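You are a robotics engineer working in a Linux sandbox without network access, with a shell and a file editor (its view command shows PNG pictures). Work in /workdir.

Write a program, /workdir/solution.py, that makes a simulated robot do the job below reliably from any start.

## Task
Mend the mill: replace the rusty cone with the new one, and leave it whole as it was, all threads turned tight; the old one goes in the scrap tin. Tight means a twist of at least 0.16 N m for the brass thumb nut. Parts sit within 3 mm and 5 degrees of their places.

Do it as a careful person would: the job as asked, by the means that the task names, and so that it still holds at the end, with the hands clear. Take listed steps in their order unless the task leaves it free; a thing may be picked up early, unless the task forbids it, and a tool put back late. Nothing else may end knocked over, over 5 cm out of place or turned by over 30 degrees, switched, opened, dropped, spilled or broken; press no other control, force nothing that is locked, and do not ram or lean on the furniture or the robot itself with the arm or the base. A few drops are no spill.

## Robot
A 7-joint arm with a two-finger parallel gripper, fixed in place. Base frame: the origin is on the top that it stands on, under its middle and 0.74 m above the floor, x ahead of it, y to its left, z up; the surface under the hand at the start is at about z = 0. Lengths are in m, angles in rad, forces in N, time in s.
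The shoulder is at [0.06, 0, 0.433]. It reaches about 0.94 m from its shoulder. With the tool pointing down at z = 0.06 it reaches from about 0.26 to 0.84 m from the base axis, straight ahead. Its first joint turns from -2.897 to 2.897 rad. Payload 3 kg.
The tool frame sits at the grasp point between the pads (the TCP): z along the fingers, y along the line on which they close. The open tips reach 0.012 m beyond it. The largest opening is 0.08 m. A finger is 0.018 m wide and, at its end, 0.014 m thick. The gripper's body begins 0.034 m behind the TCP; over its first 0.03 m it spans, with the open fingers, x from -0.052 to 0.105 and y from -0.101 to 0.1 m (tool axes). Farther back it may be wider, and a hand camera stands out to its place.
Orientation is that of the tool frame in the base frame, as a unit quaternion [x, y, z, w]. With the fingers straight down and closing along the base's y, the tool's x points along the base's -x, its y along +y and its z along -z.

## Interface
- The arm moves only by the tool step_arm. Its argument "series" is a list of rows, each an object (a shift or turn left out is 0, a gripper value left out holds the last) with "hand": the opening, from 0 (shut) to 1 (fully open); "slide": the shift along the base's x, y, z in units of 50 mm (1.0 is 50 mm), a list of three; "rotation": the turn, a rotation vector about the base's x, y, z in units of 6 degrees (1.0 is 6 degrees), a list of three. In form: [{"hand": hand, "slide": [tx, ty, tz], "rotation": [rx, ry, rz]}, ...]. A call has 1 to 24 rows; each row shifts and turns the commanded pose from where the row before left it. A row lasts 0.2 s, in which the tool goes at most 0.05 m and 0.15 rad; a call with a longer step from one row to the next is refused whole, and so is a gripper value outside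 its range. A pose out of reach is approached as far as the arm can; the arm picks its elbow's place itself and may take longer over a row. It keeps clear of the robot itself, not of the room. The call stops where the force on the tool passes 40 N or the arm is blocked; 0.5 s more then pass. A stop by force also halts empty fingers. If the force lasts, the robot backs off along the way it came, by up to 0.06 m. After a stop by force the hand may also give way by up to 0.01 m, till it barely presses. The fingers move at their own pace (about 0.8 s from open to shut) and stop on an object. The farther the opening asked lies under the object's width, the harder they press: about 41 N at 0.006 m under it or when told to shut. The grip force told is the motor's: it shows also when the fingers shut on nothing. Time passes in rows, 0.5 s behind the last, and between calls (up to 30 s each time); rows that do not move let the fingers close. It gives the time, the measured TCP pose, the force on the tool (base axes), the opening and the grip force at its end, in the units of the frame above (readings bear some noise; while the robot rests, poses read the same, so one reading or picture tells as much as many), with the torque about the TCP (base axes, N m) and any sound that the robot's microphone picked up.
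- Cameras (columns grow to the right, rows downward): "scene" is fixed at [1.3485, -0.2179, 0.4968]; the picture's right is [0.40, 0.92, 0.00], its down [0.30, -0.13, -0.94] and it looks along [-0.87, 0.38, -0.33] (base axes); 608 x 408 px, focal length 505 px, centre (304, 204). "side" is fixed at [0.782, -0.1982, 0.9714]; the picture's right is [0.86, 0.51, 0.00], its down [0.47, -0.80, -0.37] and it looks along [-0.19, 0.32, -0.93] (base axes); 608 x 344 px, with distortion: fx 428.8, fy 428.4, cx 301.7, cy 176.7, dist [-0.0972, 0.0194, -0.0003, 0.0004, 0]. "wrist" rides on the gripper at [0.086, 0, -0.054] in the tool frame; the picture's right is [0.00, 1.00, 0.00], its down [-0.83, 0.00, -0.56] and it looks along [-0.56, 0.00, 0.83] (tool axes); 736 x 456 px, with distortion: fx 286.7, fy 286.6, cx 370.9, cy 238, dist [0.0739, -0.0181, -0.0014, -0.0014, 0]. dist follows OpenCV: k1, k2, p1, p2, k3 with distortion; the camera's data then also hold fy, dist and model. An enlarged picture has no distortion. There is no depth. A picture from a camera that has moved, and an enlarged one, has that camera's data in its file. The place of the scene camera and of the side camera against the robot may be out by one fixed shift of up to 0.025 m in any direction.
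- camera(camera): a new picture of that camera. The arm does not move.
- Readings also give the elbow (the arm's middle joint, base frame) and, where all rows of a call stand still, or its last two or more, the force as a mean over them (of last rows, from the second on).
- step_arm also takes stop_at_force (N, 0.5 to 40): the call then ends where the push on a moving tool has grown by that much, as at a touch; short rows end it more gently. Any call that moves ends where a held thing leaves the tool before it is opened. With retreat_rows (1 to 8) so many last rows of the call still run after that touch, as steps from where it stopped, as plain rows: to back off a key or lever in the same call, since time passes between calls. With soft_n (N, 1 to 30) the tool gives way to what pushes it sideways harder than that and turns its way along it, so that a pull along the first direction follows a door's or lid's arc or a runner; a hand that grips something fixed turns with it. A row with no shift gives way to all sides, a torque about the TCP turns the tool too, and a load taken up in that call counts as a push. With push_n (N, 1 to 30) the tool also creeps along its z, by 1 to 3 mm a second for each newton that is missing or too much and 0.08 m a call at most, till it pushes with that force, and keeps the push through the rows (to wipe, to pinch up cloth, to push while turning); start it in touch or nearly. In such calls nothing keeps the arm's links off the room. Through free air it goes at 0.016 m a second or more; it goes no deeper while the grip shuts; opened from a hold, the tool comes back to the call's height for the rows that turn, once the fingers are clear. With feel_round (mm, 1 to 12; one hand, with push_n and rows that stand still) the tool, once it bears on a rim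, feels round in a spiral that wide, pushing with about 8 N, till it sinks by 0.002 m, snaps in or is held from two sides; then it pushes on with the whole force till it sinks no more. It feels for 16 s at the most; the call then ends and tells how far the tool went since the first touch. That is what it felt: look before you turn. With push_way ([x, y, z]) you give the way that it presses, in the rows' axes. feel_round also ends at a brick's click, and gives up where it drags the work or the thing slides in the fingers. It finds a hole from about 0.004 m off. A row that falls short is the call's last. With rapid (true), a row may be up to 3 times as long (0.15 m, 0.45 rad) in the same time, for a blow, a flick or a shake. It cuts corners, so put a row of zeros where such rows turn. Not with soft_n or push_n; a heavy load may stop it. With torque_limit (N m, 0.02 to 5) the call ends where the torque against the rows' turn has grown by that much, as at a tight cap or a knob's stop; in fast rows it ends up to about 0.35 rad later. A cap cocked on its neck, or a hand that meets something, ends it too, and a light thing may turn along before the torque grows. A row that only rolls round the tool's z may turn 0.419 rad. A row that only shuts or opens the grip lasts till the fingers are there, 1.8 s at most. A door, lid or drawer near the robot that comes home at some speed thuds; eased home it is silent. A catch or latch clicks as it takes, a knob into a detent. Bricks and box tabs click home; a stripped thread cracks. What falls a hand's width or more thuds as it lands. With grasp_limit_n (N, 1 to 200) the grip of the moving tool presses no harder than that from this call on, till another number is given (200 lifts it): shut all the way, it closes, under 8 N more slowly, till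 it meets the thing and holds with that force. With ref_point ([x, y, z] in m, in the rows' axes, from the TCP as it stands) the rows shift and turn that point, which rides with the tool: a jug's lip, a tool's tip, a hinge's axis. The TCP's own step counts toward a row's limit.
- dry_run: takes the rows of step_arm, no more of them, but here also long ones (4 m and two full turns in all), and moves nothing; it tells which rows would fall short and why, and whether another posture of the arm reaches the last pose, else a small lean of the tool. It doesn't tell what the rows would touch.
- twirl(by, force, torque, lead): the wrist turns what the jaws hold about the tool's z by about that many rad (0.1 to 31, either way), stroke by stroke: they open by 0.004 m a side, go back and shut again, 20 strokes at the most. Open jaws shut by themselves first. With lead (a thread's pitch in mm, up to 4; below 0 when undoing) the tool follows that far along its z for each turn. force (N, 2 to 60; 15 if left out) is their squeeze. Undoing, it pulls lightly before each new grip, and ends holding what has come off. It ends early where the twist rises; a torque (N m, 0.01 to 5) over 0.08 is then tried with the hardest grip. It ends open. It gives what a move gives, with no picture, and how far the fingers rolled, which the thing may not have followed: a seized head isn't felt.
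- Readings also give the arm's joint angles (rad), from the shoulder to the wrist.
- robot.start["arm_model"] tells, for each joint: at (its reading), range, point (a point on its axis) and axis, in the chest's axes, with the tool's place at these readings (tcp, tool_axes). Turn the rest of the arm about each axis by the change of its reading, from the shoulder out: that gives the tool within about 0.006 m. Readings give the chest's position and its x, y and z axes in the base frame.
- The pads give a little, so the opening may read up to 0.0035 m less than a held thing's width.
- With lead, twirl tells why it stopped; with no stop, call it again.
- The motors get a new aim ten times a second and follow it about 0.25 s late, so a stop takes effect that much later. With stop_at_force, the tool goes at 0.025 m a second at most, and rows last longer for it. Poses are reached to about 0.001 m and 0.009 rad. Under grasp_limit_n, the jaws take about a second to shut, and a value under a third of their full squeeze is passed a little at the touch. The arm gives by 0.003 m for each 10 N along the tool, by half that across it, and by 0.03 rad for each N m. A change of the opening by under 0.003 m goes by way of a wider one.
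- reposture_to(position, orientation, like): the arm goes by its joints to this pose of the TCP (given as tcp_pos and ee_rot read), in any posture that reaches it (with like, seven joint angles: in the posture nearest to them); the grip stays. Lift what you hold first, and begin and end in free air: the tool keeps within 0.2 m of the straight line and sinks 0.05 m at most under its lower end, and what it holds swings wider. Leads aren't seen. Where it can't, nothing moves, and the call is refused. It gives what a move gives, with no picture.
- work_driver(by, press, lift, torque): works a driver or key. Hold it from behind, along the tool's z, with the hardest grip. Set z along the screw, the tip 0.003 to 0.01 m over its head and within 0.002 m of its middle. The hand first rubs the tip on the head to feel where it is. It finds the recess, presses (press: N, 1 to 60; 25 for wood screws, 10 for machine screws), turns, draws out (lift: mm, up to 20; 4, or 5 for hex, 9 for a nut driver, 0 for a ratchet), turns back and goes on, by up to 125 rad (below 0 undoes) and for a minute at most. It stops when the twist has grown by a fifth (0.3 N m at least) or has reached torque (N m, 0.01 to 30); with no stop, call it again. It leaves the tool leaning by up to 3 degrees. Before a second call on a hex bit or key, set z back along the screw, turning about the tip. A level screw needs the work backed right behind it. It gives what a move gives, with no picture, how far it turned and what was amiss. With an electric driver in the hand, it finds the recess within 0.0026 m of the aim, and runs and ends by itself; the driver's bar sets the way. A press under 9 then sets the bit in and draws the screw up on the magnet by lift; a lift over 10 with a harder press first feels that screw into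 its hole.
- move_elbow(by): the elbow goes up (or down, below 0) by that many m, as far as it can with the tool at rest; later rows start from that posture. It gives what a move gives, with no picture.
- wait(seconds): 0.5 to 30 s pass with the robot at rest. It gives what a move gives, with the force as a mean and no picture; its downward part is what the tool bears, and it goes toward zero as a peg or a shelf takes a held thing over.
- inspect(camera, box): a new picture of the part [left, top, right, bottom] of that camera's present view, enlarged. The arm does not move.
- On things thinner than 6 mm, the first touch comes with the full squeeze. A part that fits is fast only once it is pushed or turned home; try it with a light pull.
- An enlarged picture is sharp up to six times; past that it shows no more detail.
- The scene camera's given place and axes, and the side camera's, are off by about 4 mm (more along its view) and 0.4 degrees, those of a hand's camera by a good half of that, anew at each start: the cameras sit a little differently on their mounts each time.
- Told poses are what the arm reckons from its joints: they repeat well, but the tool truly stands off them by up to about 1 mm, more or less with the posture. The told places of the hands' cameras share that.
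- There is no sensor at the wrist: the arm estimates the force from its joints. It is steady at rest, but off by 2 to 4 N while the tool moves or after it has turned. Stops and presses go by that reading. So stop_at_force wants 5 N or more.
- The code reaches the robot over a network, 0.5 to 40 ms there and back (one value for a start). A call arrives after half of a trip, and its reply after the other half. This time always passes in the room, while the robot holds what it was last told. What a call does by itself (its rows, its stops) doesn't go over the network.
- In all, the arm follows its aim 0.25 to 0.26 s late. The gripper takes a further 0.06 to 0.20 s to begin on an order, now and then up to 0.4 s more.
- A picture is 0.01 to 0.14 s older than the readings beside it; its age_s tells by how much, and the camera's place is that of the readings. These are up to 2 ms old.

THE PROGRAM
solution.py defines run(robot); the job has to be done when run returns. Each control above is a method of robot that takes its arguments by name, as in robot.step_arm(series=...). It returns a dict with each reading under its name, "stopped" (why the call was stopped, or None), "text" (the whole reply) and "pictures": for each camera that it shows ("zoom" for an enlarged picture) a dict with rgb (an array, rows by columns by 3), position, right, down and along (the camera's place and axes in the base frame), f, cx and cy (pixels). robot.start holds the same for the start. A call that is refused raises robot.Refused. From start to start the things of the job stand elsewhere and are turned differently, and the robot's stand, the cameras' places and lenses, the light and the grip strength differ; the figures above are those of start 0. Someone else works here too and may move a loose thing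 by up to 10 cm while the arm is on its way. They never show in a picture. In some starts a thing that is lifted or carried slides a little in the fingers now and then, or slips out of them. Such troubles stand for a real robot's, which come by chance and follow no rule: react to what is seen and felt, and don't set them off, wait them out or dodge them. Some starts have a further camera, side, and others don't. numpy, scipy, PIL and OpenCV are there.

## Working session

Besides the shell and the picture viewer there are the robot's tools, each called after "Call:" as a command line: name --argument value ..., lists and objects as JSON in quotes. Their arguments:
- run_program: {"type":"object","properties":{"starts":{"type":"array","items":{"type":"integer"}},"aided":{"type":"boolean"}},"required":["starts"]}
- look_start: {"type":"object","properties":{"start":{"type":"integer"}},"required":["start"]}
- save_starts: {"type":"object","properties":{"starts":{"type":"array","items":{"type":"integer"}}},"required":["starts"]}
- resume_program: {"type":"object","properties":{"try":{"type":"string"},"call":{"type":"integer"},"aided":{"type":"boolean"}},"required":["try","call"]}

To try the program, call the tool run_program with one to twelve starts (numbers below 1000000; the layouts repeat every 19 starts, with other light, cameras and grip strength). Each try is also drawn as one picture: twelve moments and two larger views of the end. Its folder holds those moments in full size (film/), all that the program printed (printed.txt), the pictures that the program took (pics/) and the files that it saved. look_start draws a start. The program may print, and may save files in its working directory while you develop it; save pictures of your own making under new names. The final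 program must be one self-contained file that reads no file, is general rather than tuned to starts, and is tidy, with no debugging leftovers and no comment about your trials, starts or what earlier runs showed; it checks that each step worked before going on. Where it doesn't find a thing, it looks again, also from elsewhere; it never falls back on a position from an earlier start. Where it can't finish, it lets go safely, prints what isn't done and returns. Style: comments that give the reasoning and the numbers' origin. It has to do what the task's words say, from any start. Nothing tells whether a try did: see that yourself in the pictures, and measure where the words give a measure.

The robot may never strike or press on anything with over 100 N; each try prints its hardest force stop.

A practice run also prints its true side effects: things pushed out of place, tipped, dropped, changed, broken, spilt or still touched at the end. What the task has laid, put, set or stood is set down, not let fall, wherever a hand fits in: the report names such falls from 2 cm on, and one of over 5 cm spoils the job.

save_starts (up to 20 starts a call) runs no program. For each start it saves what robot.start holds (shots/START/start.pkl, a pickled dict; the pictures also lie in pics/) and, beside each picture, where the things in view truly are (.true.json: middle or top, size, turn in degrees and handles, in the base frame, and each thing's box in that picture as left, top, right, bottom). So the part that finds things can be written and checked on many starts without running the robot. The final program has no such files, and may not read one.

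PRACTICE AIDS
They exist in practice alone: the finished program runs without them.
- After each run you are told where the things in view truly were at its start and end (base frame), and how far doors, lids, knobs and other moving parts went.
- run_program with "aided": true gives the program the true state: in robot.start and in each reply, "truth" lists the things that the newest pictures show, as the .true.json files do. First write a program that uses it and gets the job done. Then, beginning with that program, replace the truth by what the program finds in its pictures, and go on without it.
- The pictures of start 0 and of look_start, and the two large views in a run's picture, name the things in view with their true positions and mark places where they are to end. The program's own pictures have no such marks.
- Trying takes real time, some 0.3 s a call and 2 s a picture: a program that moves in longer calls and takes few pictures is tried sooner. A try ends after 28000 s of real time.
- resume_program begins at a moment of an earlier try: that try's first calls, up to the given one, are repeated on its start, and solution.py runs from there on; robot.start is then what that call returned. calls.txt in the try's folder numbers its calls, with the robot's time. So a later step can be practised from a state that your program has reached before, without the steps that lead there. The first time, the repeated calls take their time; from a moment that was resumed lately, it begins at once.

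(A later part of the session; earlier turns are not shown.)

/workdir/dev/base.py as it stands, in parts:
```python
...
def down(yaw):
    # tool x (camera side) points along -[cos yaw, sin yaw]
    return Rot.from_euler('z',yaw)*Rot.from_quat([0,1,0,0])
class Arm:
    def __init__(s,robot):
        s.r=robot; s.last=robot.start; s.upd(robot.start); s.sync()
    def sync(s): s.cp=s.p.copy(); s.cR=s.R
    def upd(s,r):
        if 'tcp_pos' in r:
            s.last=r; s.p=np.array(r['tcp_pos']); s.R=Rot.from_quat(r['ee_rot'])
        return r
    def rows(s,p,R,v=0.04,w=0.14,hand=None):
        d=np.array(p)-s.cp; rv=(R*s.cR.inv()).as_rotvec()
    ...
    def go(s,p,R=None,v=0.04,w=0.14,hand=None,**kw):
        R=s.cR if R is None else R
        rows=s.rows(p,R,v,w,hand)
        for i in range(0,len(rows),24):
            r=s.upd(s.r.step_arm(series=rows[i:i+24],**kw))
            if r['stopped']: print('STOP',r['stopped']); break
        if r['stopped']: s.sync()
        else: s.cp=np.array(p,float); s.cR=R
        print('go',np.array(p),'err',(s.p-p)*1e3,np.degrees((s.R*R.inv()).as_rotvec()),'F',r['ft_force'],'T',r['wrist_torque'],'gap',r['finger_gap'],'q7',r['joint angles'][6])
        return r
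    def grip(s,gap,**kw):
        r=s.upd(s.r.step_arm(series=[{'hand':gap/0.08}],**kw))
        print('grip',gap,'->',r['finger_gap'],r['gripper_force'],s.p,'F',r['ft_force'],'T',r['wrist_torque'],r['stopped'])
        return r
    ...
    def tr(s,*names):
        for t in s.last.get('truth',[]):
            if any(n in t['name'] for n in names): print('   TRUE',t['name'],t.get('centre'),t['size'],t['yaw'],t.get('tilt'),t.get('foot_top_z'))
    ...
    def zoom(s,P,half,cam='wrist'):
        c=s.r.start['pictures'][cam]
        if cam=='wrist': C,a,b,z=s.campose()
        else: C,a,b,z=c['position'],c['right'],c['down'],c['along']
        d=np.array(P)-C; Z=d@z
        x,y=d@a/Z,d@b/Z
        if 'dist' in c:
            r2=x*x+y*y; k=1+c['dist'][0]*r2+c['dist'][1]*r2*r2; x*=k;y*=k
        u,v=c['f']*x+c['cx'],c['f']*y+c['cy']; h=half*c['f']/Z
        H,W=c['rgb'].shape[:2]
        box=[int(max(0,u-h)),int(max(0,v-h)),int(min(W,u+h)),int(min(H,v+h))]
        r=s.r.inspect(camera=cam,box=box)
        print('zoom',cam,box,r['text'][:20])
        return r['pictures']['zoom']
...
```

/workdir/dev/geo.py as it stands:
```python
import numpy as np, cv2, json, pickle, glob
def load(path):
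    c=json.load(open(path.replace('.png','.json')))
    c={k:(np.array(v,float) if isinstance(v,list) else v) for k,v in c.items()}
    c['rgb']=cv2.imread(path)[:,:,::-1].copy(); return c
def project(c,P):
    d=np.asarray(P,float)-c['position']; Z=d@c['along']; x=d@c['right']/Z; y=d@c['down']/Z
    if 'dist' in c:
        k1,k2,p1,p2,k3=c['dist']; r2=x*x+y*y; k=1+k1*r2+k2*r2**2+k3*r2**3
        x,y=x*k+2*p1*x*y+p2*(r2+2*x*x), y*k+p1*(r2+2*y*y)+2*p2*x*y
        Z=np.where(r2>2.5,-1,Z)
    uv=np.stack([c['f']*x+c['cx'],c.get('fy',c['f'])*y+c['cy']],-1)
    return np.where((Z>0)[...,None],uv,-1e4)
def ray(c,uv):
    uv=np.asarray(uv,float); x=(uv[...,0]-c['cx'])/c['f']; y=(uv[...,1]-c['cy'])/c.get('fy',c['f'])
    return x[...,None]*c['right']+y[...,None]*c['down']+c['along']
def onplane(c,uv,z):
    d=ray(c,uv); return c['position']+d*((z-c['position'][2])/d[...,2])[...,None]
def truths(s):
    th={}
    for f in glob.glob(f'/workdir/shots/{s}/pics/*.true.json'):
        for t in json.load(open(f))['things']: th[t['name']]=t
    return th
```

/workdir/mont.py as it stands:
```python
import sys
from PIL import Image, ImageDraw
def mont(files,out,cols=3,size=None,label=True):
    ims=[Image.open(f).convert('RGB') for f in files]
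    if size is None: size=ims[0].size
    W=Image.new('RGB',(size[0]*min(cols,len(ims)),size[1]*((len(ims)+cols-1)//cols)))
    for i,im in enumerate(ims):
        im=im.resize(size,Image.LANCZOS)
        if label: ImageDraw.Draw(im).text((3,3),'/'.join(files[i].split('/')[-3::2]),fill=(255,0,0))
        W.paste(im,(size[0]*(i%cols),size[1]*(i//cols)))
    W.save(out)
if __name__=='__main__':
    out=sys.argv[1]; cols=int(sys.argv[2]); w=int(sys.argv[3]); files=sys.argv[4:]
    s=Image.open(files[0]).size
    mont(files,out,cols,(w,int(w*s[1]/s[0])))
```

View /workdir/m.png

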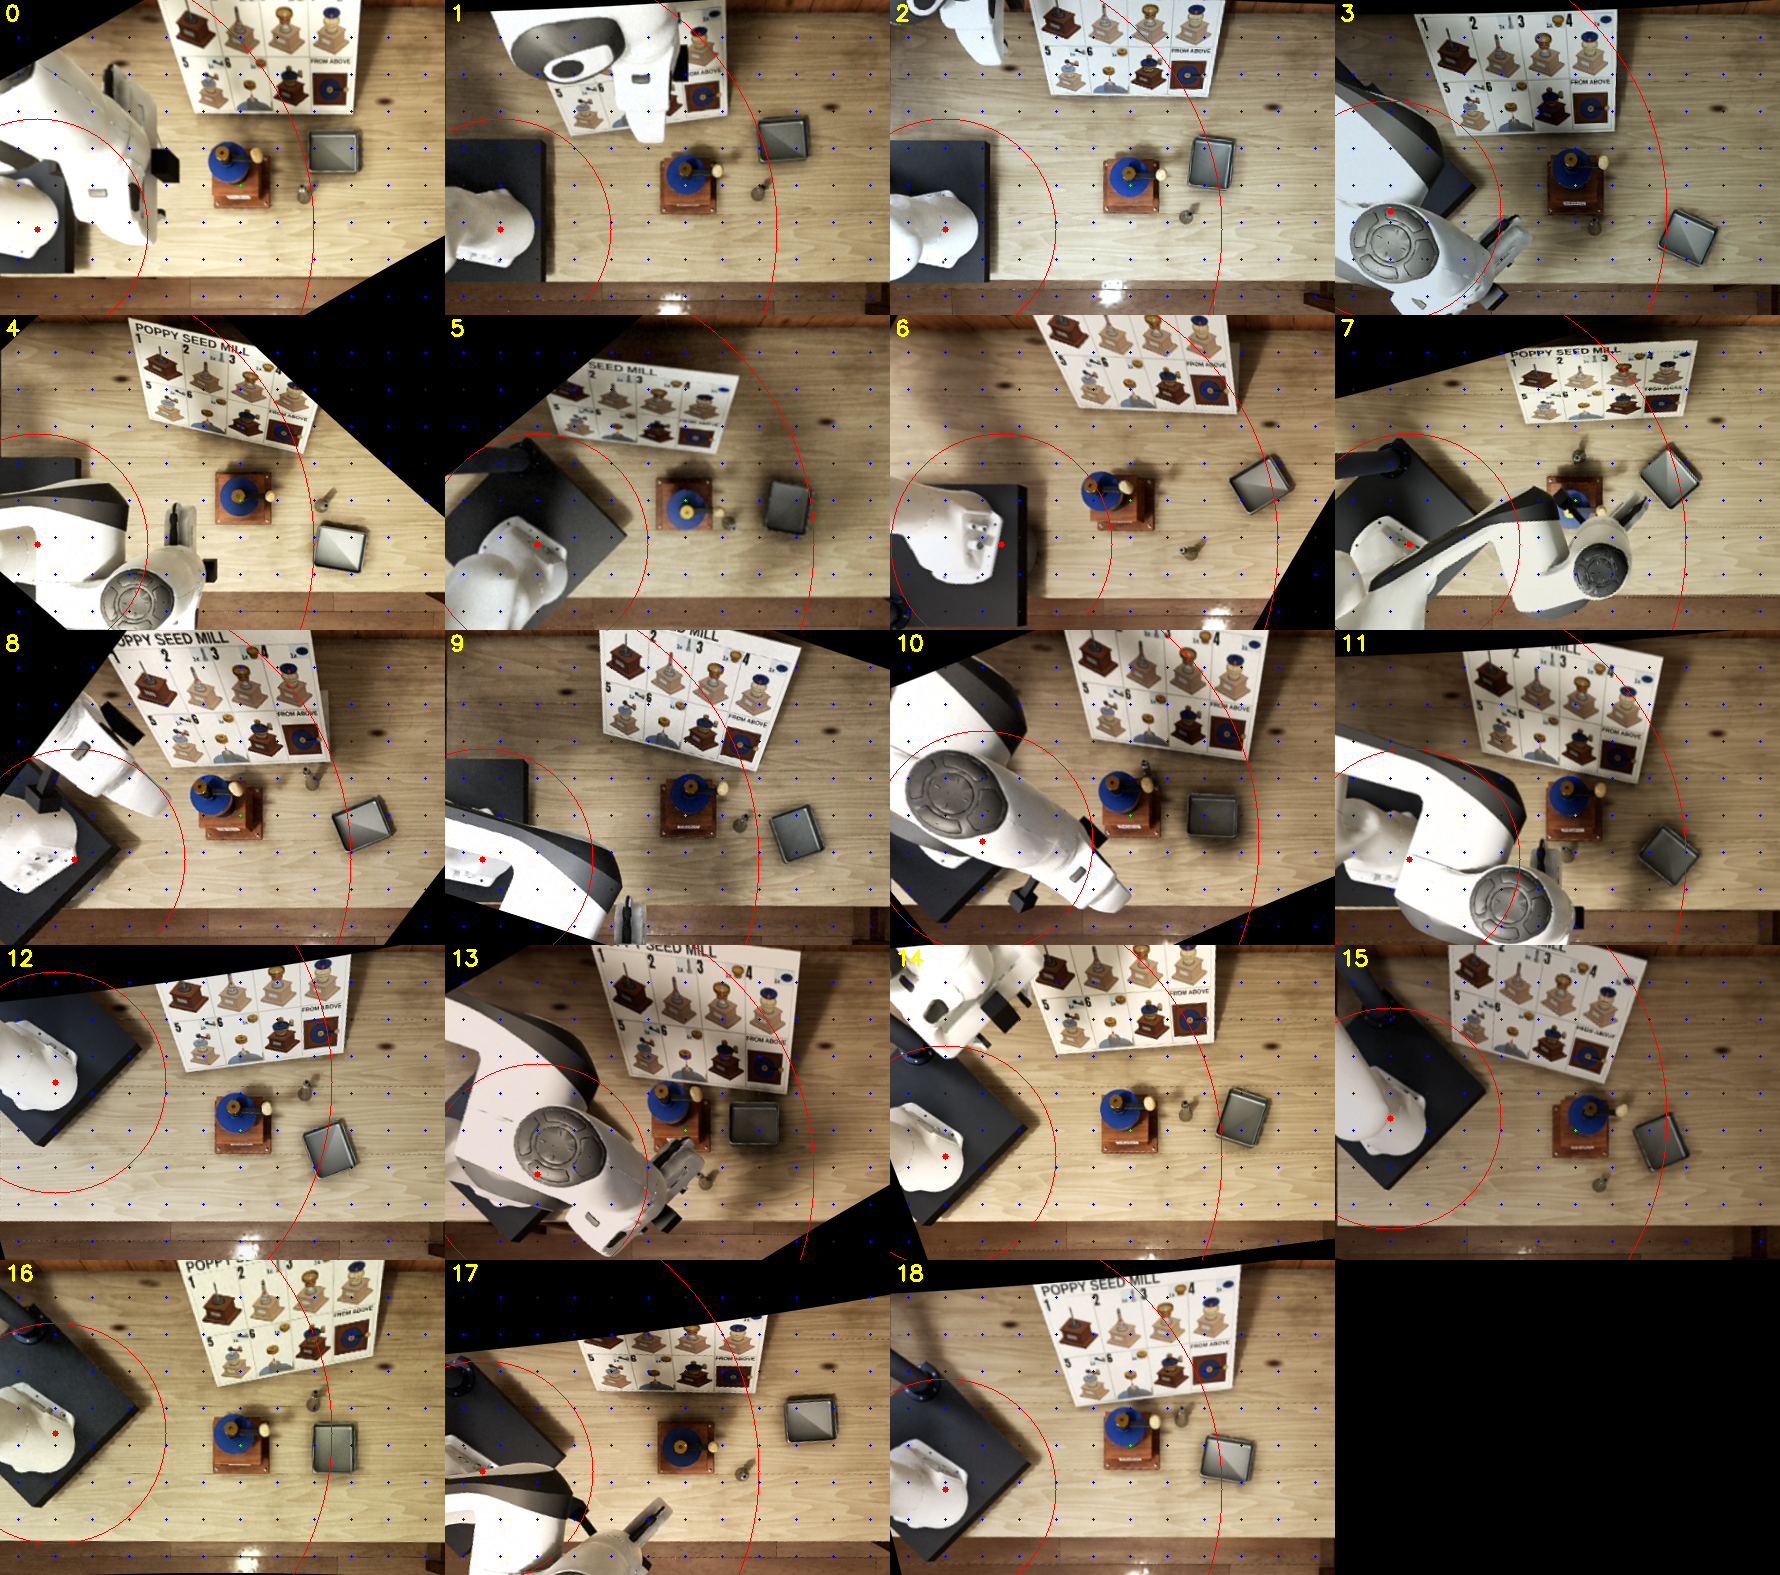

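```bash
cd /workdir; cat > dev/e4.py <<'E'
def run(robot):
    a=Arm(robot)
    for k in ('pictures',): print(list(robot.start[k]))
    robot.start['pictures']['wrist']=robot.camera(camera='wrist')['pictures']['wrist']
    robot.start['pictures']['scene']=robot.camera(camera='scene')['pictures']['scene']
    M=np.array([0.5,0.12,0])
    def place(P,z,yaw,zup=0.25):
        a.go(P+[0,0,zup],down(yaw))
        a.go(P+[0,0,z+0.012])
        r=a.go(P+[0,0,z-0.006],v=0.004,stop_at_force=5)
        a.grip(a.last['finger_gap']+0.012)
        a.go(P+[0,0,0.07]); a.tr('nut','crank','lid','hopper','cone')
        a.zoom(P+[0,0,0.01],0.07)
        a.zoom(P+[0,0,0.01],0.07,'scene')
        a.go(P+[0,0,zup])
    a.go(M+[0,0,0.25],down(np.pi/2))
    place(M+[0.0,-0.17,0],0.014,np.pi/2)
    a.go(M+[0,0,0.25],down(0),hand=0.6)
    a.zoom(M+[0,0,0.175],0.025)
    a.go(M+[0,0,0.171]); a.grip(0,grasp_limit_n=200)
    a.go(M+[0,0,0.21],v=0.01); a.tr('crank','cone','lid')
    a.zoom(M+[0,0,0.185],0.035); a.zoom(M+[0.03,0,0.19],0.05,'scene')
    a.go(M+[0,0,0.25])
    place(M+[-0.14,-0.19,0],0.014,0)
    a.go(M+[0,0,0.25],down(0),hand=0.6)
    a.zoom(M+[0,0,0.165],0.03)
    a.go(M+[0,0,0.158]); a.grip(0,grasp_limit_n=200)
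    a.go(M+[0,0,0.23],v=0.01); a.tr('crank','cone','lid','hopper')
    a.zoom(M+[0,0,0.2],0.06); a.zoom(M+[0.0,0,0.17],0.07,'scene')
    a.go(M+[0,0,0.25])
    place(M+[-0.17,-0.06,0],0.024,0)
    a.go(M+[0.03,0,0.23],down(0),hand=1)
    a.zoom(M+[0,0,0.13],0.06)
    a.go(M+[0.08,0,0.23],down(0),hand=1)
    a.zoom(M+[0,0,0.13],0.06)
E
cat dev/base.py dev/e4.py > solution.py; tail -3 runs/005_start2/calls.txt
```

```text
50 94.8 s step_arm
51 94.8 s inspect
52 94.9 s inspect
```

Call:
resume_program --try "005_start2" --call 50 --aided true

```text
start 2: the program crashed; ended at 122 s after 26 calls; force stops 1, the hardest at 40 N; side effects: none; picture: runs/006_start2/film.png
truly, at the start (base frame, m): new cone middle [0.648, 0.04, 0.045], turned 80.0 degrees; brass hopper middle [0.5, 0.12, 0.117], turned 0.0 degrees; hopper lid middle [0.5, 0.12, 0.146], turned 0.0 degrees; mill crank middle [0.535, 0.12, 0.176], turned 0.0 degrees; brass thumb nut middle [0.5, 0.12, 0.182], turned 0.0 degrees; scrap top [0.711, 0.179, 0.004], turned 83.0 degrees; poppy mill leaflet middle [0.496, 0.46, 0.133], turned -1.0 degrees
truly, at the end (base frame, m): new cone middle [0.648, 0.04, 0.045], turned 80.0 degrees; hopper lid middle [0.5, 0.12, 0.146], turned 0.0 degrees; mill crank middle [0.395, -0.07, 0.019], turned 0.0 degrees; brass thumb nut middle [0.5, -0.05, 0.008], turned 120.0 degrees; scrap top [0.711, 0.179, 0.004], turned 83.0 degrees; scrap tin middle [0.711, 0.179, 0.015], turned 83.0 degrees
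l crank [0.535, 0.12, 0.215] [0.099, 0.03, 0.038] 0.0 3 [0.193, 0.236]
   TRUE rusty cone [0.5, 0.12, 0.128] [0.035, 0.035, 0.09] 0.0 0 [0.083, 0.173]
zoom wrist [280, 218, 457, 395] 2.61 times; it has a
zoom scene [239, 228, 304, 293] 6.28 times; it has a
go [0.5  0.12 0.25] err [-0.9  1.1 -0.5] [ 0.     -0.1146  0.    ] F [-1.9, -0.3, -2.2] T [-0.04, -0.01, 0.17] gap 0.0292 q7 0.304
go [ 0.36 -0.07  0.25] err [-0.4  0.5  0.3] [0.1146 0.     0.1146] F [-1.8, -1.0, -0.6] T [0.15, 0.04, 0.14] gap 0.0292 q7 -0.29
go [ 0.36  -0.07   0.026] err [ 0.3  0.9 -0.3] [0.1146 0.1146 0.1146] F [-1.4, -1.4, 0.2] T [0.11, 0.05, 0.18] gap 0.0292 q7 -0.091
STOP stopped in row 5: the force on the tool passed its limit at 40 N (the readings are from after the stop); the commanded pose is now the measured one
go [ 0.36  -0.07   0.008] err [0.9 0.8 4.4] [ 0.     -0.1146  0.1146] F [0.2, -0.6, -1.6] T [0.13, -0.06, -0.02] gap 0.0292 q7 -0.091
grip 0.0412 -> 0.041 0.1 [ 0.3608 -0.0692  0.0123] F [1.2, 0.1, -0.7] T [0.06, 0.06, -0.06] None
go [ 0.36 -0.07  0.07] err [-1.1 -0.6  0.3] [ 0.0001 -0.1146  0.    ] F [-0.1, 0.4, -1.5] T [-0.12, -0.02, -0.2] gap 0.041 q7 -0.096
   TRUE new cone [0.648, 0.04, 0.045] [0.035, 0.035, 0.09] 80.0 0 [0.0, 0.09]
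   TRUE brass hopper [0.5, 0.12, 0.117] [0.086, 0.088, 0.047] 0.0 0 [0.093, 0.14]
   TRUE hopper lid [0.5, 0.12, 0.146] [0.09, 0.092, 0.023] 0.0 0 [0.134, 0.157]
   TRUE mill crank [0.395, -0.07, 0.019] [0.099, 0.03, 0.038] 0.0 0 [0.0, 0.038]
   TRUE brass thumb nut [0.5, -0.05, 0.008] [0.029, 0.029, 0.016] 120.0 0 [0.0, 0.016]
   TRUE rusty cone [0.5, 0.12, 0.128] [0.035, 0.035, 0.09] 0.0 0 [0.083, 0.173]
zoom wrist [232, 113, 512, 393] 1.65 times; it has a
Traceback (most recent call last):
  File "solution.py", line 89, in run
    place(M+[-0.14,-0.19,0],0.014,0)
    ~~~~~^^^^^^^^^^^^^^^^^^^^^^^^^^^
  File "solution.py", line 79, in place
    a.zoom(P+[0,0,0.01],0.07,'scene')
    ~~~~~~^^^^^^^^^^^^^^^^^^^^^^^^^^^
  File "solution.py", line 60, in zoom
    r=s.r.inspect(camera=cam,box=box)
Refused: 420 is not a number from 0 to 408
```

```bash
cd /workdir; d=$(ls -d runs/* | tail -1); cut -c1-170 $d/printed.txt | head -60; python3 mont.py m.png 4 480 $(ls $d/pics/*zoom.png | grep -v 000_)
```

```text
[]
go [0.5  0.12 0.25] err [-0.1  0.1 -0.1] [ 0.081  -0.2431  0.4862] F [0.1, 0.6, -2.5] T [0.15, 0.1, -0.24] gap 0.0289 q7 -1.279
go [ 0.5  -0.05  0.25] err [-0.4 -0.2 -0.9] [ 0.081  -0.2431  0.1621] F [1.5, 0.4, -1.6] T [0.04, 0.16, -0.25] gap 0.0289 q7 -1.682
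go [ 0.5   -0.05   0.026] err [-0.2 -0.7 -0.8] [ 0.081  -0.2431  0.    ] F [1.2, 0.7, -1.4] T [0.02, 0.11, -0.15] gap 0.0289 q7 -1.475
STOP stopped in row 5: the force on the tool changed by as much as was asked; the commanded pose now lies on the row's line, as far along as the tool got
go [ 0.5   -0.05   0.008] err [ 0.  -0.3  7.7] [ 0.081  -0.2431  0.1621] F [-0.4, -0.4, 0.1] T [0.08, -0.02, 0.05] gap 0.0289 q7 -1.47
grip 0.0409 -> 0.0408 0.1 [ 0.5    -0.0502  0.0156] F [-1.0, -0.7, -0.3] T [0.11, -0.12, 0.03] None
go [ 0.5  -0.05  0.07] err [-0.6  0.5  0.1] [-0.0809 -0.0812 -0.0002] F [-0.7, -0.7, -1.0] T [0.0, -0.2, -0.07] gap 0.0408 q7 -1.473
   TRUE new cone [0.648, 0.04, 0.045] [0.035, 0.035, 0.09] 80.0 0 [0.0, 0.09]
   TRUE brass hopper [0.5, 0.12, 0.117] [0.086, 0.088, 0.047] 0.0 0 [0.093, 0.14]
   TRUE hopper lid [0.5, 0.12, 0.146] [0.09, 0.092, 0.023] 0.0 0 [0.134, 0.157]
   TRUE mill crank [0.535, 0.12, 0.176] [0.099, 0.03, 0.038] 0.0 3 [0.155, 0.197]
   TRUE brass thumb nut [0.5, -0.05, 0.008] [0.029, 0.029, 0.016] 120.0 0 [0.0, 0.016]
   TRUE rusty cone [0.5, 0.12, 0.128] [0.035, 0.035, 0.09] 0.0 0 [0.083, 0.173]
zoom wrist [229, 110, 511, 392] 1.64 times; it has a
zoom scene [294, 367, 396, 408] 5.96 times; it has a
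go [ 0.5  -0.05  0.25] err [-0.8  0.  -0.1] [0. 0. 0.] F [-0.4, 0.4, -2.0] T [-0.01, -0.17, -0.1] gap 0.0408 q7 -1.681
go [0.5  0.12 0.25] err [0.2 0.6 0.3] [ 0.     -0.2292 -0.3438] F [-1.0, -2.8, -1.6] T [0.19, -0.07, 0.12] gap 0.0478 q7 0.309
zoom wrist [323, 188, 416, 280] 4.95 times; it has a
go [0.5   0.12  0.171] err [-0.4  1.1  0.1] [ 0.     -0.1146 -0.1146] F [-0.6, -1.6, 0.4] T [0.24, 0.1, 0.27] gap 0.0478 q7 0.466
grip 0 -> 0.0292 42.7 [0.4997 0.1204 0.171 ] F [-0.1, -1.8, -0.5] T [0.17, 0.14, 0.26] None
go [0.5  0.12 0.21] err [ 0.   0.8 -0.4] [ 0.     -0.1146 -0.1146] F [-1.9, -1.4, -1.7] T [-0.02, 0.0, 0.16] gap 0.0292 q7 0.382
   TRUE new cone [0.648, 0.04, 0.045] [0.035, 0.035, 0.09] 80.0 0 [0.0, 0.09]
   TRUE hopper lid [0.5, 0.12, 0.146] [0.09, 0.092, 0.023] 0.0 0 [0.134, 0.157]
   TRUE mill crank [0.535, 0.12, 0.215] [0.099, 0.03, 0.038] 0.0 3 [0.193, 0.236]
   TRUE rusty cone [0.5, 0.12, 0.128] [0.035, 0.035, 0.09] 0.0 0 [0.083, 0.173]
zoom wrist [280, 218, 457, 395] 2.61 times; it has a
zoom scene [239, 228, 304, 293] 6.28 times; it has a
go [0.5  0.12 0.25] err [-0.9  1.1 -0.5] [ 0.     -0.1146  0.    ] F [-1.9, -0.3, -2.2] T [-0.04, -0.01, 0.17] gap 0.0292 q7 0.304
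go [ 0.36 -0.07  0.25] err [-0.4  0.5  0.3] [0.1146 0.     0.1146] F [-1.8, -1.0, -0.6] T [0.15, 0.04, 0.14] gap 0.0292 q7 -0.29
go [ 0.36  -0.07   0.026] err [ 0.3  0.9 -0.3] [0.1146 0.1146 0.1146] F [-1.4, -1.4, 0.2] T [0.11, 0.05, 0.18] gap 0.0292 q7 -0.091
STOP stopped in row 5: the force on the tool passed its limit at 40 N (the readings are from after the stop); the commanded pose is now the measured one
go [ 0.36  -0.07   0.008] err [0.9 0.8 4.4] [ 0.     -0.1146  0.1146] F [0.2, -0.6, -1.6] T [0.13, -0.06, -0.02] gap 0.0292 q7 -0.091
grip 0.0412 -> 0.041 0.1 [ 0.3608 -0.0692  0.0123] F [1.2, 0.1, -0.7] T [0.06, 0.06, -0.06] None
go [ 0.36 -0.07  0.07] err [-1.1 -0.6  0.3] [ 0.0001 -0.1146  0.    ] F [-0.1, 0.4, -1.5] T [-0.12, -0.02, -0.2] gap 0.041 q7 -0.096
   TRUE new cone [0.648, 0.04, 0.045] [0.035, 0.035, 0.09] 80.0 0 [0.0, 0.09]
   TRUE brass hopper [0.5, 0.12, 0.117] [0.086, 0.088, 0.047] 0.0 0 [0.093, 0.14]
   TRUE hopper lid [0.5, 0.12, 0.146] [0.09, 0.092, 0.023] 0.0 0 [0.134, 0.157]
   TRUE mill crank [0.395, -0.07, 0.019] [0.099, 0.03, 0.038] 0.0 0 [0.0, 0.038]
   TRUE brass thumb nut [0.5, -0.05, 0.008] [0.029, 0.029, 0.016] 120.0 0 [0.0, 0.016]
   TRUE rusty cone [0.5, 0.12, 0.128] [0.035, 0.035, 0.09] 0.0 0 [0.083, 0.173]
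zoom wrist [232, 113, 512, 393] 1.65 times; it has a
Traceback (most recent call last):
  File "solution.py", line 89, in run
    place(M+[-0.14,-0.19,0],0.014,0)
    ~~~~~^^^^^^^^^^^^^^^^^^^^^^^^^^^
  File "solution.py", line 79, in place
    a.zoom(P+[0,0,0.01],0.07,'scene')
    ~~~~~~^^^^^^^^^^^^^^^^^^^^^^^^^^^
  File "solution.py", line 60, in zoom
    r=s.r.inspect(camera=cam,box=box)
```

View /workdir/m.png

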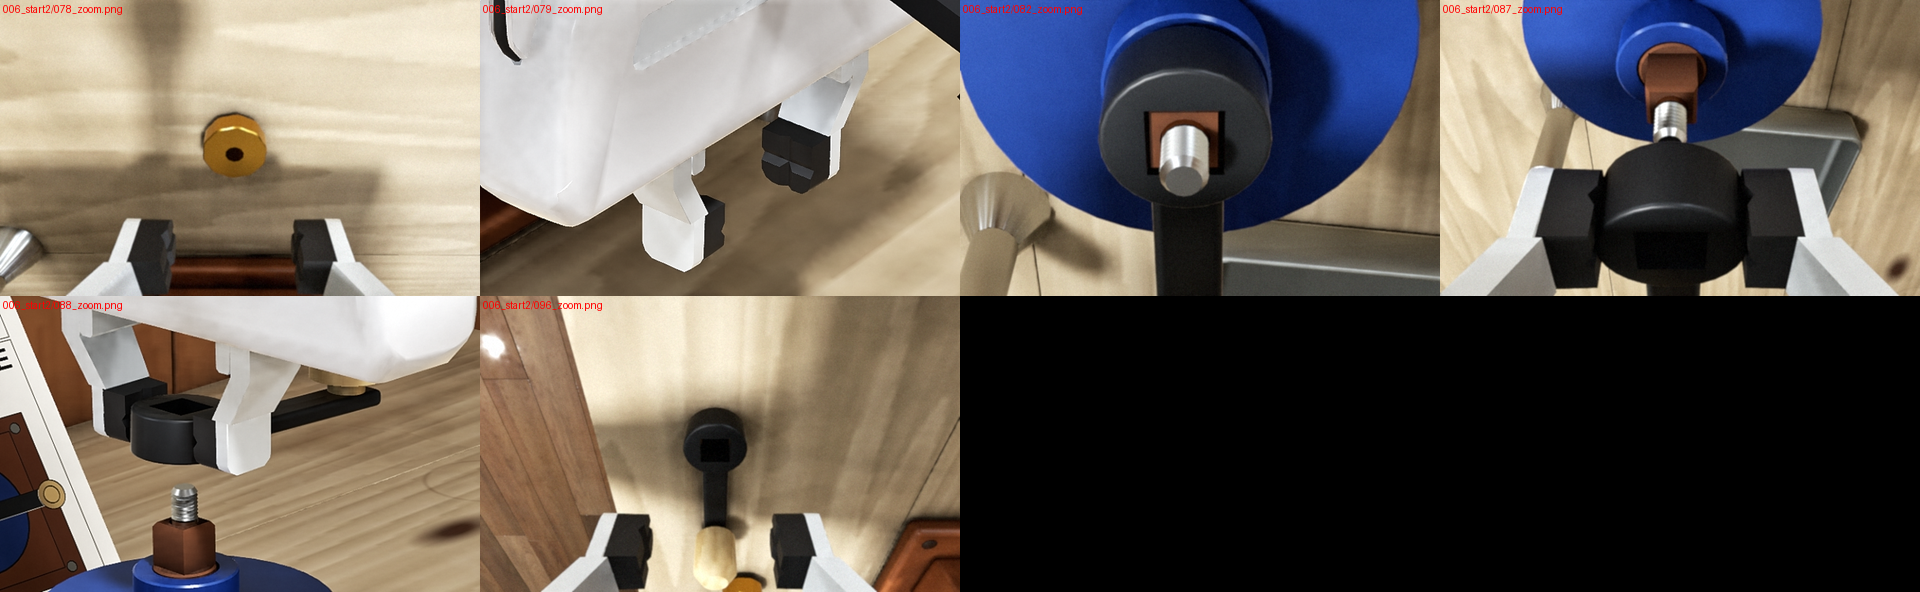

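```bash
cd /workdir; python3 - <<'E'
s=open('dev/base.py').read()
s=s.replace("        r=s.r.inspect(camera=cam,box=box)\n        print('zoom',cam,box,r['text'][:20])","        if box[0]>=box[2]-4 or box[1]>=box[3]-4: return None\n        r=s.r.inspect(camera=cam,box=box)")
s=s.replace("print('STOP',r['stopped'])","print('STOP',r['stopped'][:75])")
s=s.replace("c=s.r.start['pictures'][cam]","""if cam not in s.cams: s.cams[cam]=s.r.start['pictures'].get(cam) or s.r.camera(camera=cam)['pictures'][cam]
        c=s.cams[cam]""")
s=s.replace("s.r=robot; s.last","s.cams={}; s.r=robot; s.last")
s=s.replace("""print('go',np.array(p),'err',(s.p-p)*1e3,np.degrees((s.R*R.inv()).as_rotvec()),""","""if s.verbose or r['stopped'] or kw: print('go',np.array(p),'err',np.round((s.p-p)*1e3,1),np.degrees((s.R*R.inv()).as_rotvec()).round(1),""")
s=s.replace("class Arm:","class Arm:\n    verbose=False")
open('dev/base.py','w').write(s)
E
cat > dev/e5.py <<'E'
def run(robot):
    a=Arm(robot)
    M=np.array([0.5,0.12,0])
    def place(P,z,yaw,zup=0.25):
        a.go(P+[0,0,zup],down(yaw))
        a.go(P+[0,0,z+0.006])
        r=a.go(P+[0,0,z-0.006],v=0.001,stop_at_force=5)
        a.grip(a.last['finger_gap']+0.012)
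        a.go(P+[0,0,0.07]); a.tr('lid')
        a.zoom(P+[0,0,0.01],0.07)
        a.go(P+[0,0,zup])
    a.go(a.p+[0,0,0.18])
    a.go(M+[0,0,0.25],down(0),hand=0.6)
    a.go(M+[0,0,0.21])
    a.zoom(M+[0,0,0.17],0.02); a.zoom(M+[0,0,0.165],0.025,'scene')
    a.go(M+[0,0,0.159]); a.grip(0,grasp_limit_n=200)
    a.go(M+[0,0,0.23],v=0.01); a.tr('lid','hopper')
    a.zoom(M+[0,0,0.21],0.06); a.zoom(M+[0.0,0,0.15],0.07,'scene')
    a.go(M+[0,0,0.25])
    place(M+[-0.17,-0.06,0],0.024,0)
    a.go(M+[0.0,0,0.25],down(0),hand=1)
    a.go(M+[0.08,0,0.23],down(0),hand=1)
    a.zoom(M+[0,0,0.13],0.06)
    a.go(M+[-0.02,0,0.21],down(0),hand=1)
    a.zoom(M+[0,0,0.13],0.06)
    a.zoom(M+[0.0,0,0.115],0.04,'scene')
E
cat dev/base.py dev/e5.py > solution.py; tail -3 runs/006_start2/calls.txt
```

```text
73 121.0 s step_arm
74 121.9 s step_arm
75 121.9 s inspect
```

Call:
resume_program --try "006_start2" --call 74 --aided true

```text
start 2: the program ran to its end; ended at 146 s after 26 calls; force stops 1, the hardest at 40 N; side effects: none; picture: runs/007_start2/film.png
truly, at the start (base frame, m): new cone middle [0.648, 0.04, 0.045], turned 80.0 degrees; brass hopper middle [0.5, 0.12, 0.117], turned 0.0 degrees; hopper lid middle [0.5, 0.12, 0.146], turned 0.0 degrees; mill crank middle [0.535, 0.12, 0.176], turned 0.0 degrees; brass thumb nut middle [0.5, 0.12, 0.182], turned 0.0 degrees; scrap top [0.711, 0.179, 0.004], turned 83.0 degrees; poppy mill leaflet middle [0.496, 0.46, 0.133], turned -1.0 degrees
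truly, at the end (base frame, m): new cone middle [0.648, 0.04, 0.045], turned 80.0 degrees; brass hopper middle [0.5, 0.12, 0.117], turned 0.0 degrees; hopper lid middle [0.33, 0.06, 0.012], turned 0.0 degrees; mill crank middle [0.395, -0.07, 0.019], turned 0.0 degrees; brass thumb nut middle [0.5, -0.05, 0.008], turned 120.0 degrees; rusty cone middle [0.5, 0.12, 0.128], turned 0.0 degrees; scrap top [0.711, 0.179, 0.004], turned 83.0 degrees; scrap tin middle [0.711, 0.179, 0.015], turned 83.0 degrees; poppy mill leaflet middle [0.496, 0.46, 0.133], turned -1.0 degrees
grip 0 -> 0.0292 43.3 [0.5006 0.1199 0.1589] F [0.0, 0.2, -0.7] T [-0.04, 0.05, -0.03] None
   TRUE brass hopper [0.5, 0.12, 0.117] [0.086, 0.088, 0.047] 0.0 0 [0.093, 0.14]
   TRUE hopper lid [0.5, 0.12, 0.217] [0.09, 0.092, 0.023] 0.0 0 [0.205, 0.228]
STOP stopped in row 8: the force on the tool changed by as much as was asked; th
go [0.33  0.06  0.018] err [ 0.6 -0.1  7.1] [ 0.1  0.1 -0.2] F [1.2, 0.0, 1.0] T [-0.06, 0.15, 0.02] gap 0.0292 q7 -1.239
grip 0.0412 -> 0.0413 0.1 [0.3306 0.0599 0.0251] F [1.5, 0.5, 0.4] T [-0.12, 0.2, 0.03] None
   TRUE hopper lid [0.33, 0.06, 0.012] [0.09, 0.092, 0.023] 0.0 0 [0.0, 0.023]
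```

```bash
cd /workdir; d=$(ls -d runs/* | tail -1); ls $d/pics/*zoom.png; python3 mont.py m.png 3 640 $(ls $d/pics/*zoom.png | grep -v 000_)
```

```text
runs/007_start2/pics/103_zoom.png
runs/007_start2/pics/105_zoom.png
runs/007_start2/pics/109_zoom.png
runs/007_start2/pics/110_zoom.png
runs/007_start2/pics/118_zoom.png
runs/007_start2/pics/123_zoom.png
runs/007_start2/pics/125_zoom.png
runs/007_start2/pics/126_zoom.png
```

View /workdir/m.png

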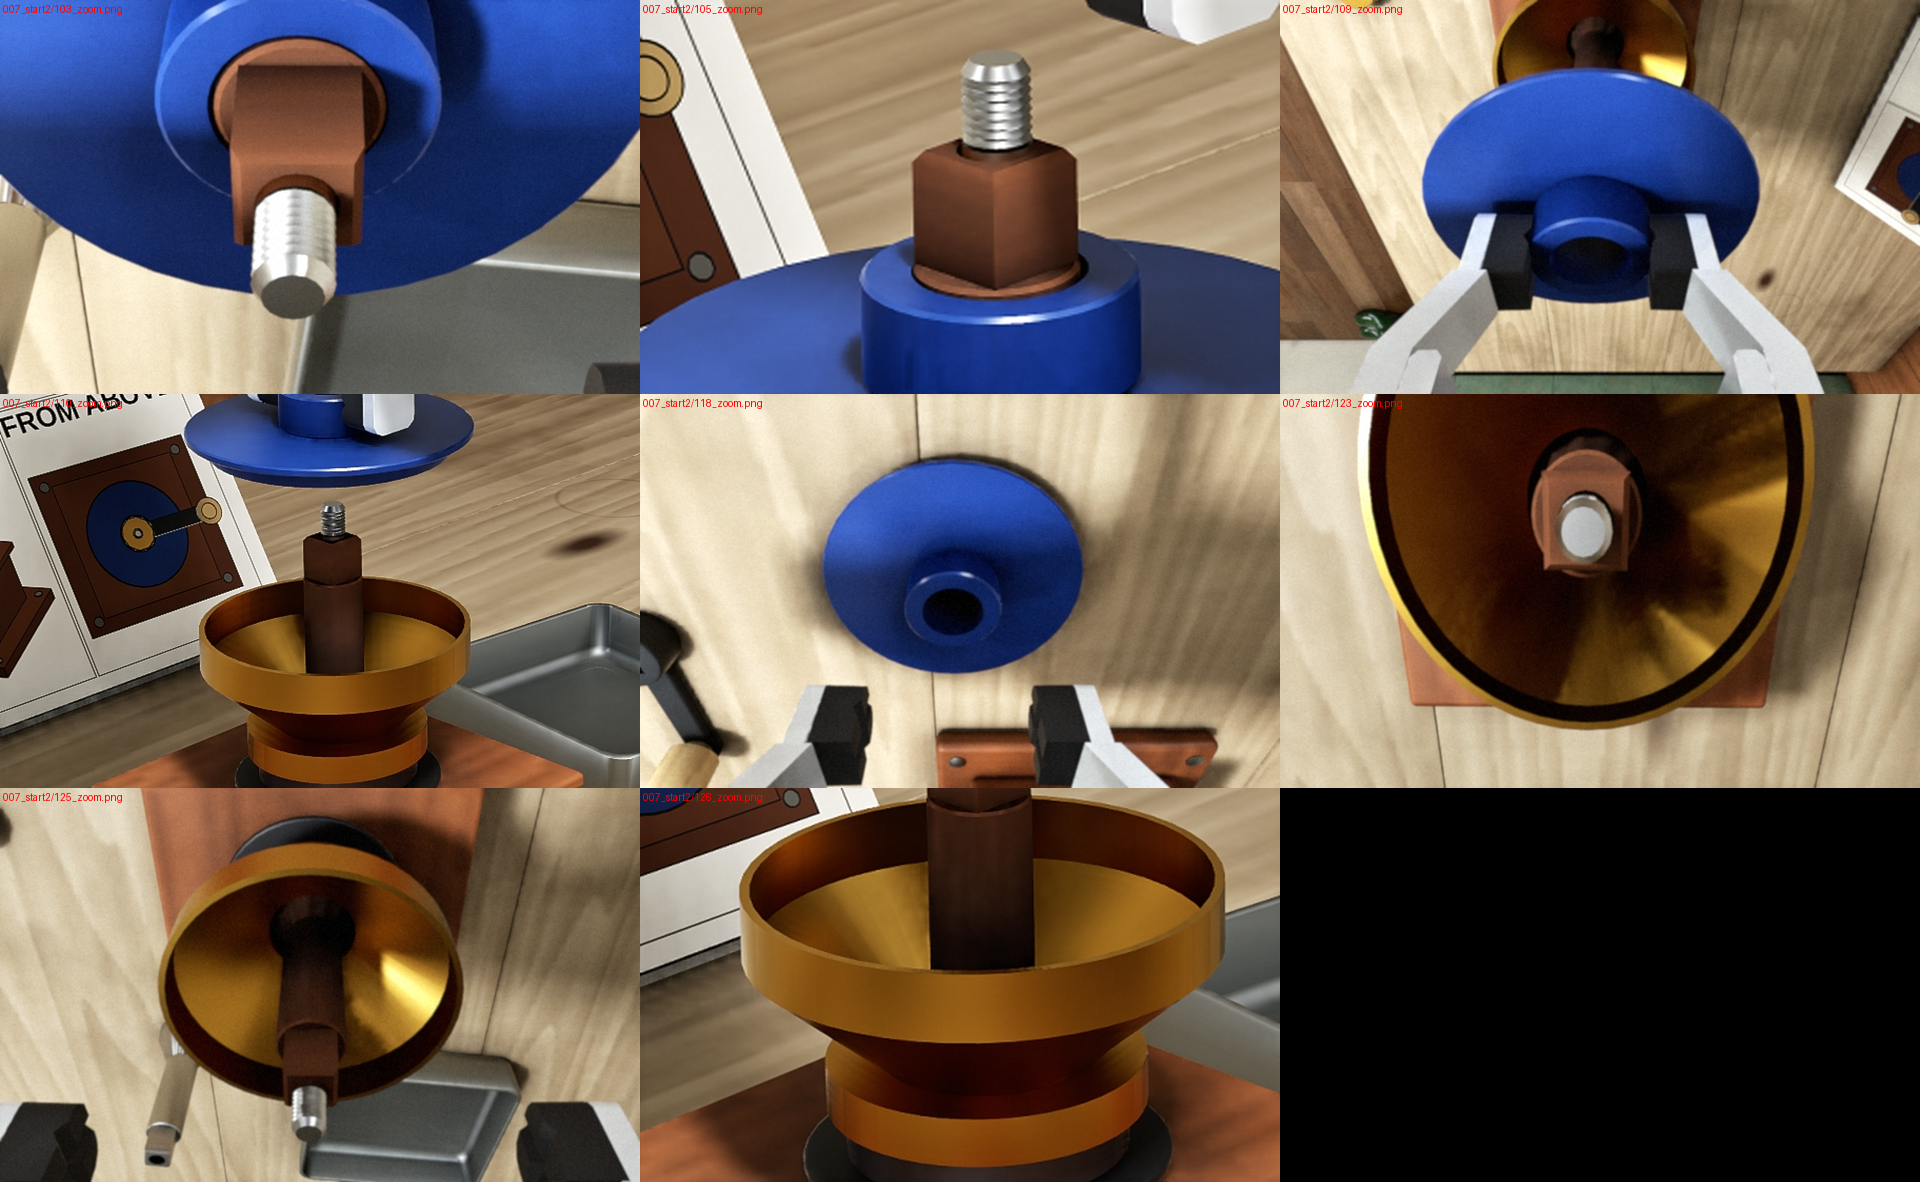

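```bash
cd /workdir; cat > meas.py <<'E'
import sys; sys.path.insert(0,'dev')
from geo import *
def side(path,axis,z0,z1,half,px=0.0001):
    # resample on the vertical plane through the axis, facing the camera
    c=load(path); v=np.array(axis)-c['position'][:2]; v/=np.linalg.norm(v); r=np.array([v[1],-v[0]])
    S,Z=np.meshgrid(np.arange(-half,half,px),np.arange(z1,z0,-px))
    P=np.dstack([axis[0]+S*r[0],axis[1]+S*r[1],Z]); uv=project(c,P).astype(np.float32)
    im=cv2.remap(c['rgb'],uv[...,0],uv[...,1],cv2.INTER_CUBIC)
    for s in np.arange(-half,half,0.01):
        x=int((s+half)/px); im[::4,x]=(0,255,0); cv2.putText(im,'%d'%round(s*1e3),(x+2,12),0,0.4,(0,255,0))
    for z in np.arange(z0,z1,0.01):
        y=min(im.shape[0]-1,int((z1-z)/px)); im[y,::4]=(0,255,0); cv2.putText(im,'%d'%round(z*1e3),(2,y-2),0,0.4,(0,255,0))
    return im
def top(path,ctr,z,half,px=0.0001):
    c=load(path); n=int(round(2*half/px)); g=(np.arange(n)-n/2)*px
    X,Y=np.meshgrid(g,-g); P=np.dstack([ctr[0]+X,ctr[1]+Y,z+0*X]); uv=project(c,P).astype(np.float32)
    im=cv2.remap(c['rgb'],uv[...,0],uv[...,1],cv2.INTER_CUBIC)
    for s in np.arange(-half,half,0.01):
        x=int((s+half)/px); im[::4,x]=(0,255,0); im[x,::4]=(0,255,0)
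    return im
if __name__=='__main__':
    d='runs/007_start2/pics/'
    a=side(d+'110_zoom.png',(0.5,0.12),0.07,0.23,0.05,0.00016); b=side('runs/002_start2/pics/006_zoom.png',(0.5,0.12),0.07,0.23,0.05,0.00016)
    c=side('runs/002_start2/pics/007_zoom.png',(0.648,0.04),-0.03,0.13,0.03,0.00016)
    cv2.imwrite('m.png',np.hstack([a,b,c])[:,:,::-1])
    def width(f,p,q,z):
        c=load(d+f); sc=c['rgb'].shape[1]/640
        A,B=onplane(c,np.array([p,q])*sc,z); print(f,np.linalg.norm(A-B),(A+B)/2)
    width('125_zoom.png',(158,200),(463,200),0.14)
    width('123_zoom.png',(77,60),(533,60),0.14)
    width('118_zoom.png',(184,172),(443,172),0.008)
    width('103_zoom.png',(156,100),(441,100),0.157)
    width('103_zoom.png',(208,100),(388,100),0.157)
    width('103_zoom.png',(215,100),(385,100),0.157)
    width('103_zoom.png',(231,165),(365,165),0.171)
    width('103_zoom.png',(251,270),(336,270),0.183)
    width('103_zoom.png',(262,292),(324,292),0.184)
E
python3 meas.py
```

```text
125_zoom.png 0.08515355492487287 [0.49335979 0.1163562  0.14      ]
123_zoom.png 0.08455952896945601 [0.49191157 0.11637961 0.14      ]
118_zoom.png 0.08801754392218433 [0.32094219 0.05699557 0.008     ]
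103_zoom.png 0.030905894087879075 [0.49829229 0.11676109 0.157     ]
103_zoom.png 0.019519545007044246 [0.49829243 0.11670916 0.157     ]
103_zoom.png 0.018434998632344914 [0.49829185 0.1169262  0.157     ]
103_zoom.png 0.0131163720213072 [0.49536553 0.11702405 0.171     ]
103_zoom.png 0.007728134279581271 [0.4974767  0.11683293 0.183     ]
103_zoom.png 0.005646127801771979 [0.49926494 0.11678695 0.184     ]
```

View /workdir/m.png

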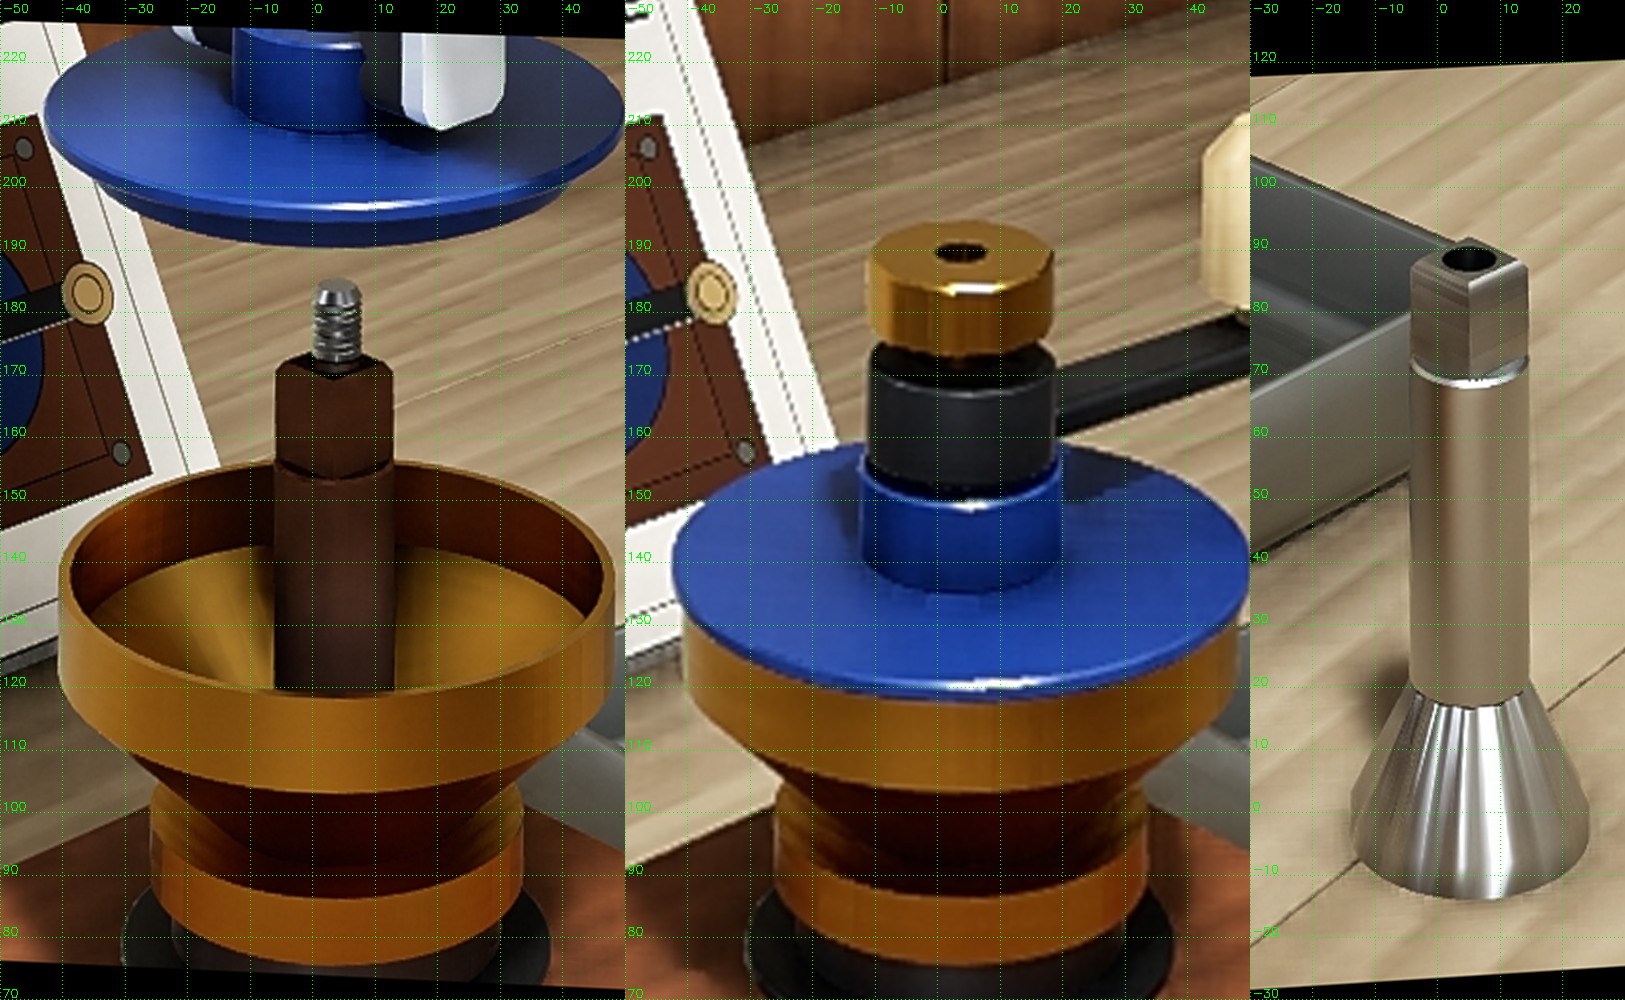

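```bash
cd /workdir; cat > dev/e6.py <<'E'
def lean(yaw,th): return Rot.from_euler('z',yaw)*Rot.from_euler('y',th)*down(0)
def run(robot):
    a=Arm(robot); a.verbose=True
    M=np.array([0.5,0.12,0])
    a.go(M+[0,0,0.26])
    R=lean(0,np.radians(45)); G=M+[-0.002,-0.042,0]
    a.go(G+[0,0,0.26],R,hand=0.016/0.08)
    a.go(G+[0,0,0.16]); print(a.last['joint angles'])
    robot.camera(camera='wrist'); a.zoom(M+[0,0,0.16],0.08,'scene')
    a.go(G+[0,0,0.138],v=0.001,stop_at_force=5)
    a.go(a.p+[0,0,0.0015])
    a.grip(0,grasp_limit_n=200); a.tr('hopper')
    robot.camera(camera='wrist'); a.zoom(M+[0,0,0.14],0.06,'scene')
    z=a.p[2]
    a.go(G+[0,0,z+0.02],v=0.004); a.tr('brass hopper','rusty'); a.zoom(M+[0,0,0.12],0.06,'scene')
    a.go(G+[0,0,z+0.11],v=0.01); a.tr('brass hopper','rusty')
    robot.camera(camera='wrist'); a.zoom(M+[0,0,0.22],0.07,'scene'); a.zoom(M+[0,0,0.10],0.04,'scene')
E
cat dev/base.py dev/e6.py > solution.py; tail -3 runs/007_start2/calls.txt
```

```text
98 146.4 s step_arm
99 146.4 s inspect
100 146.4 s inspect
```

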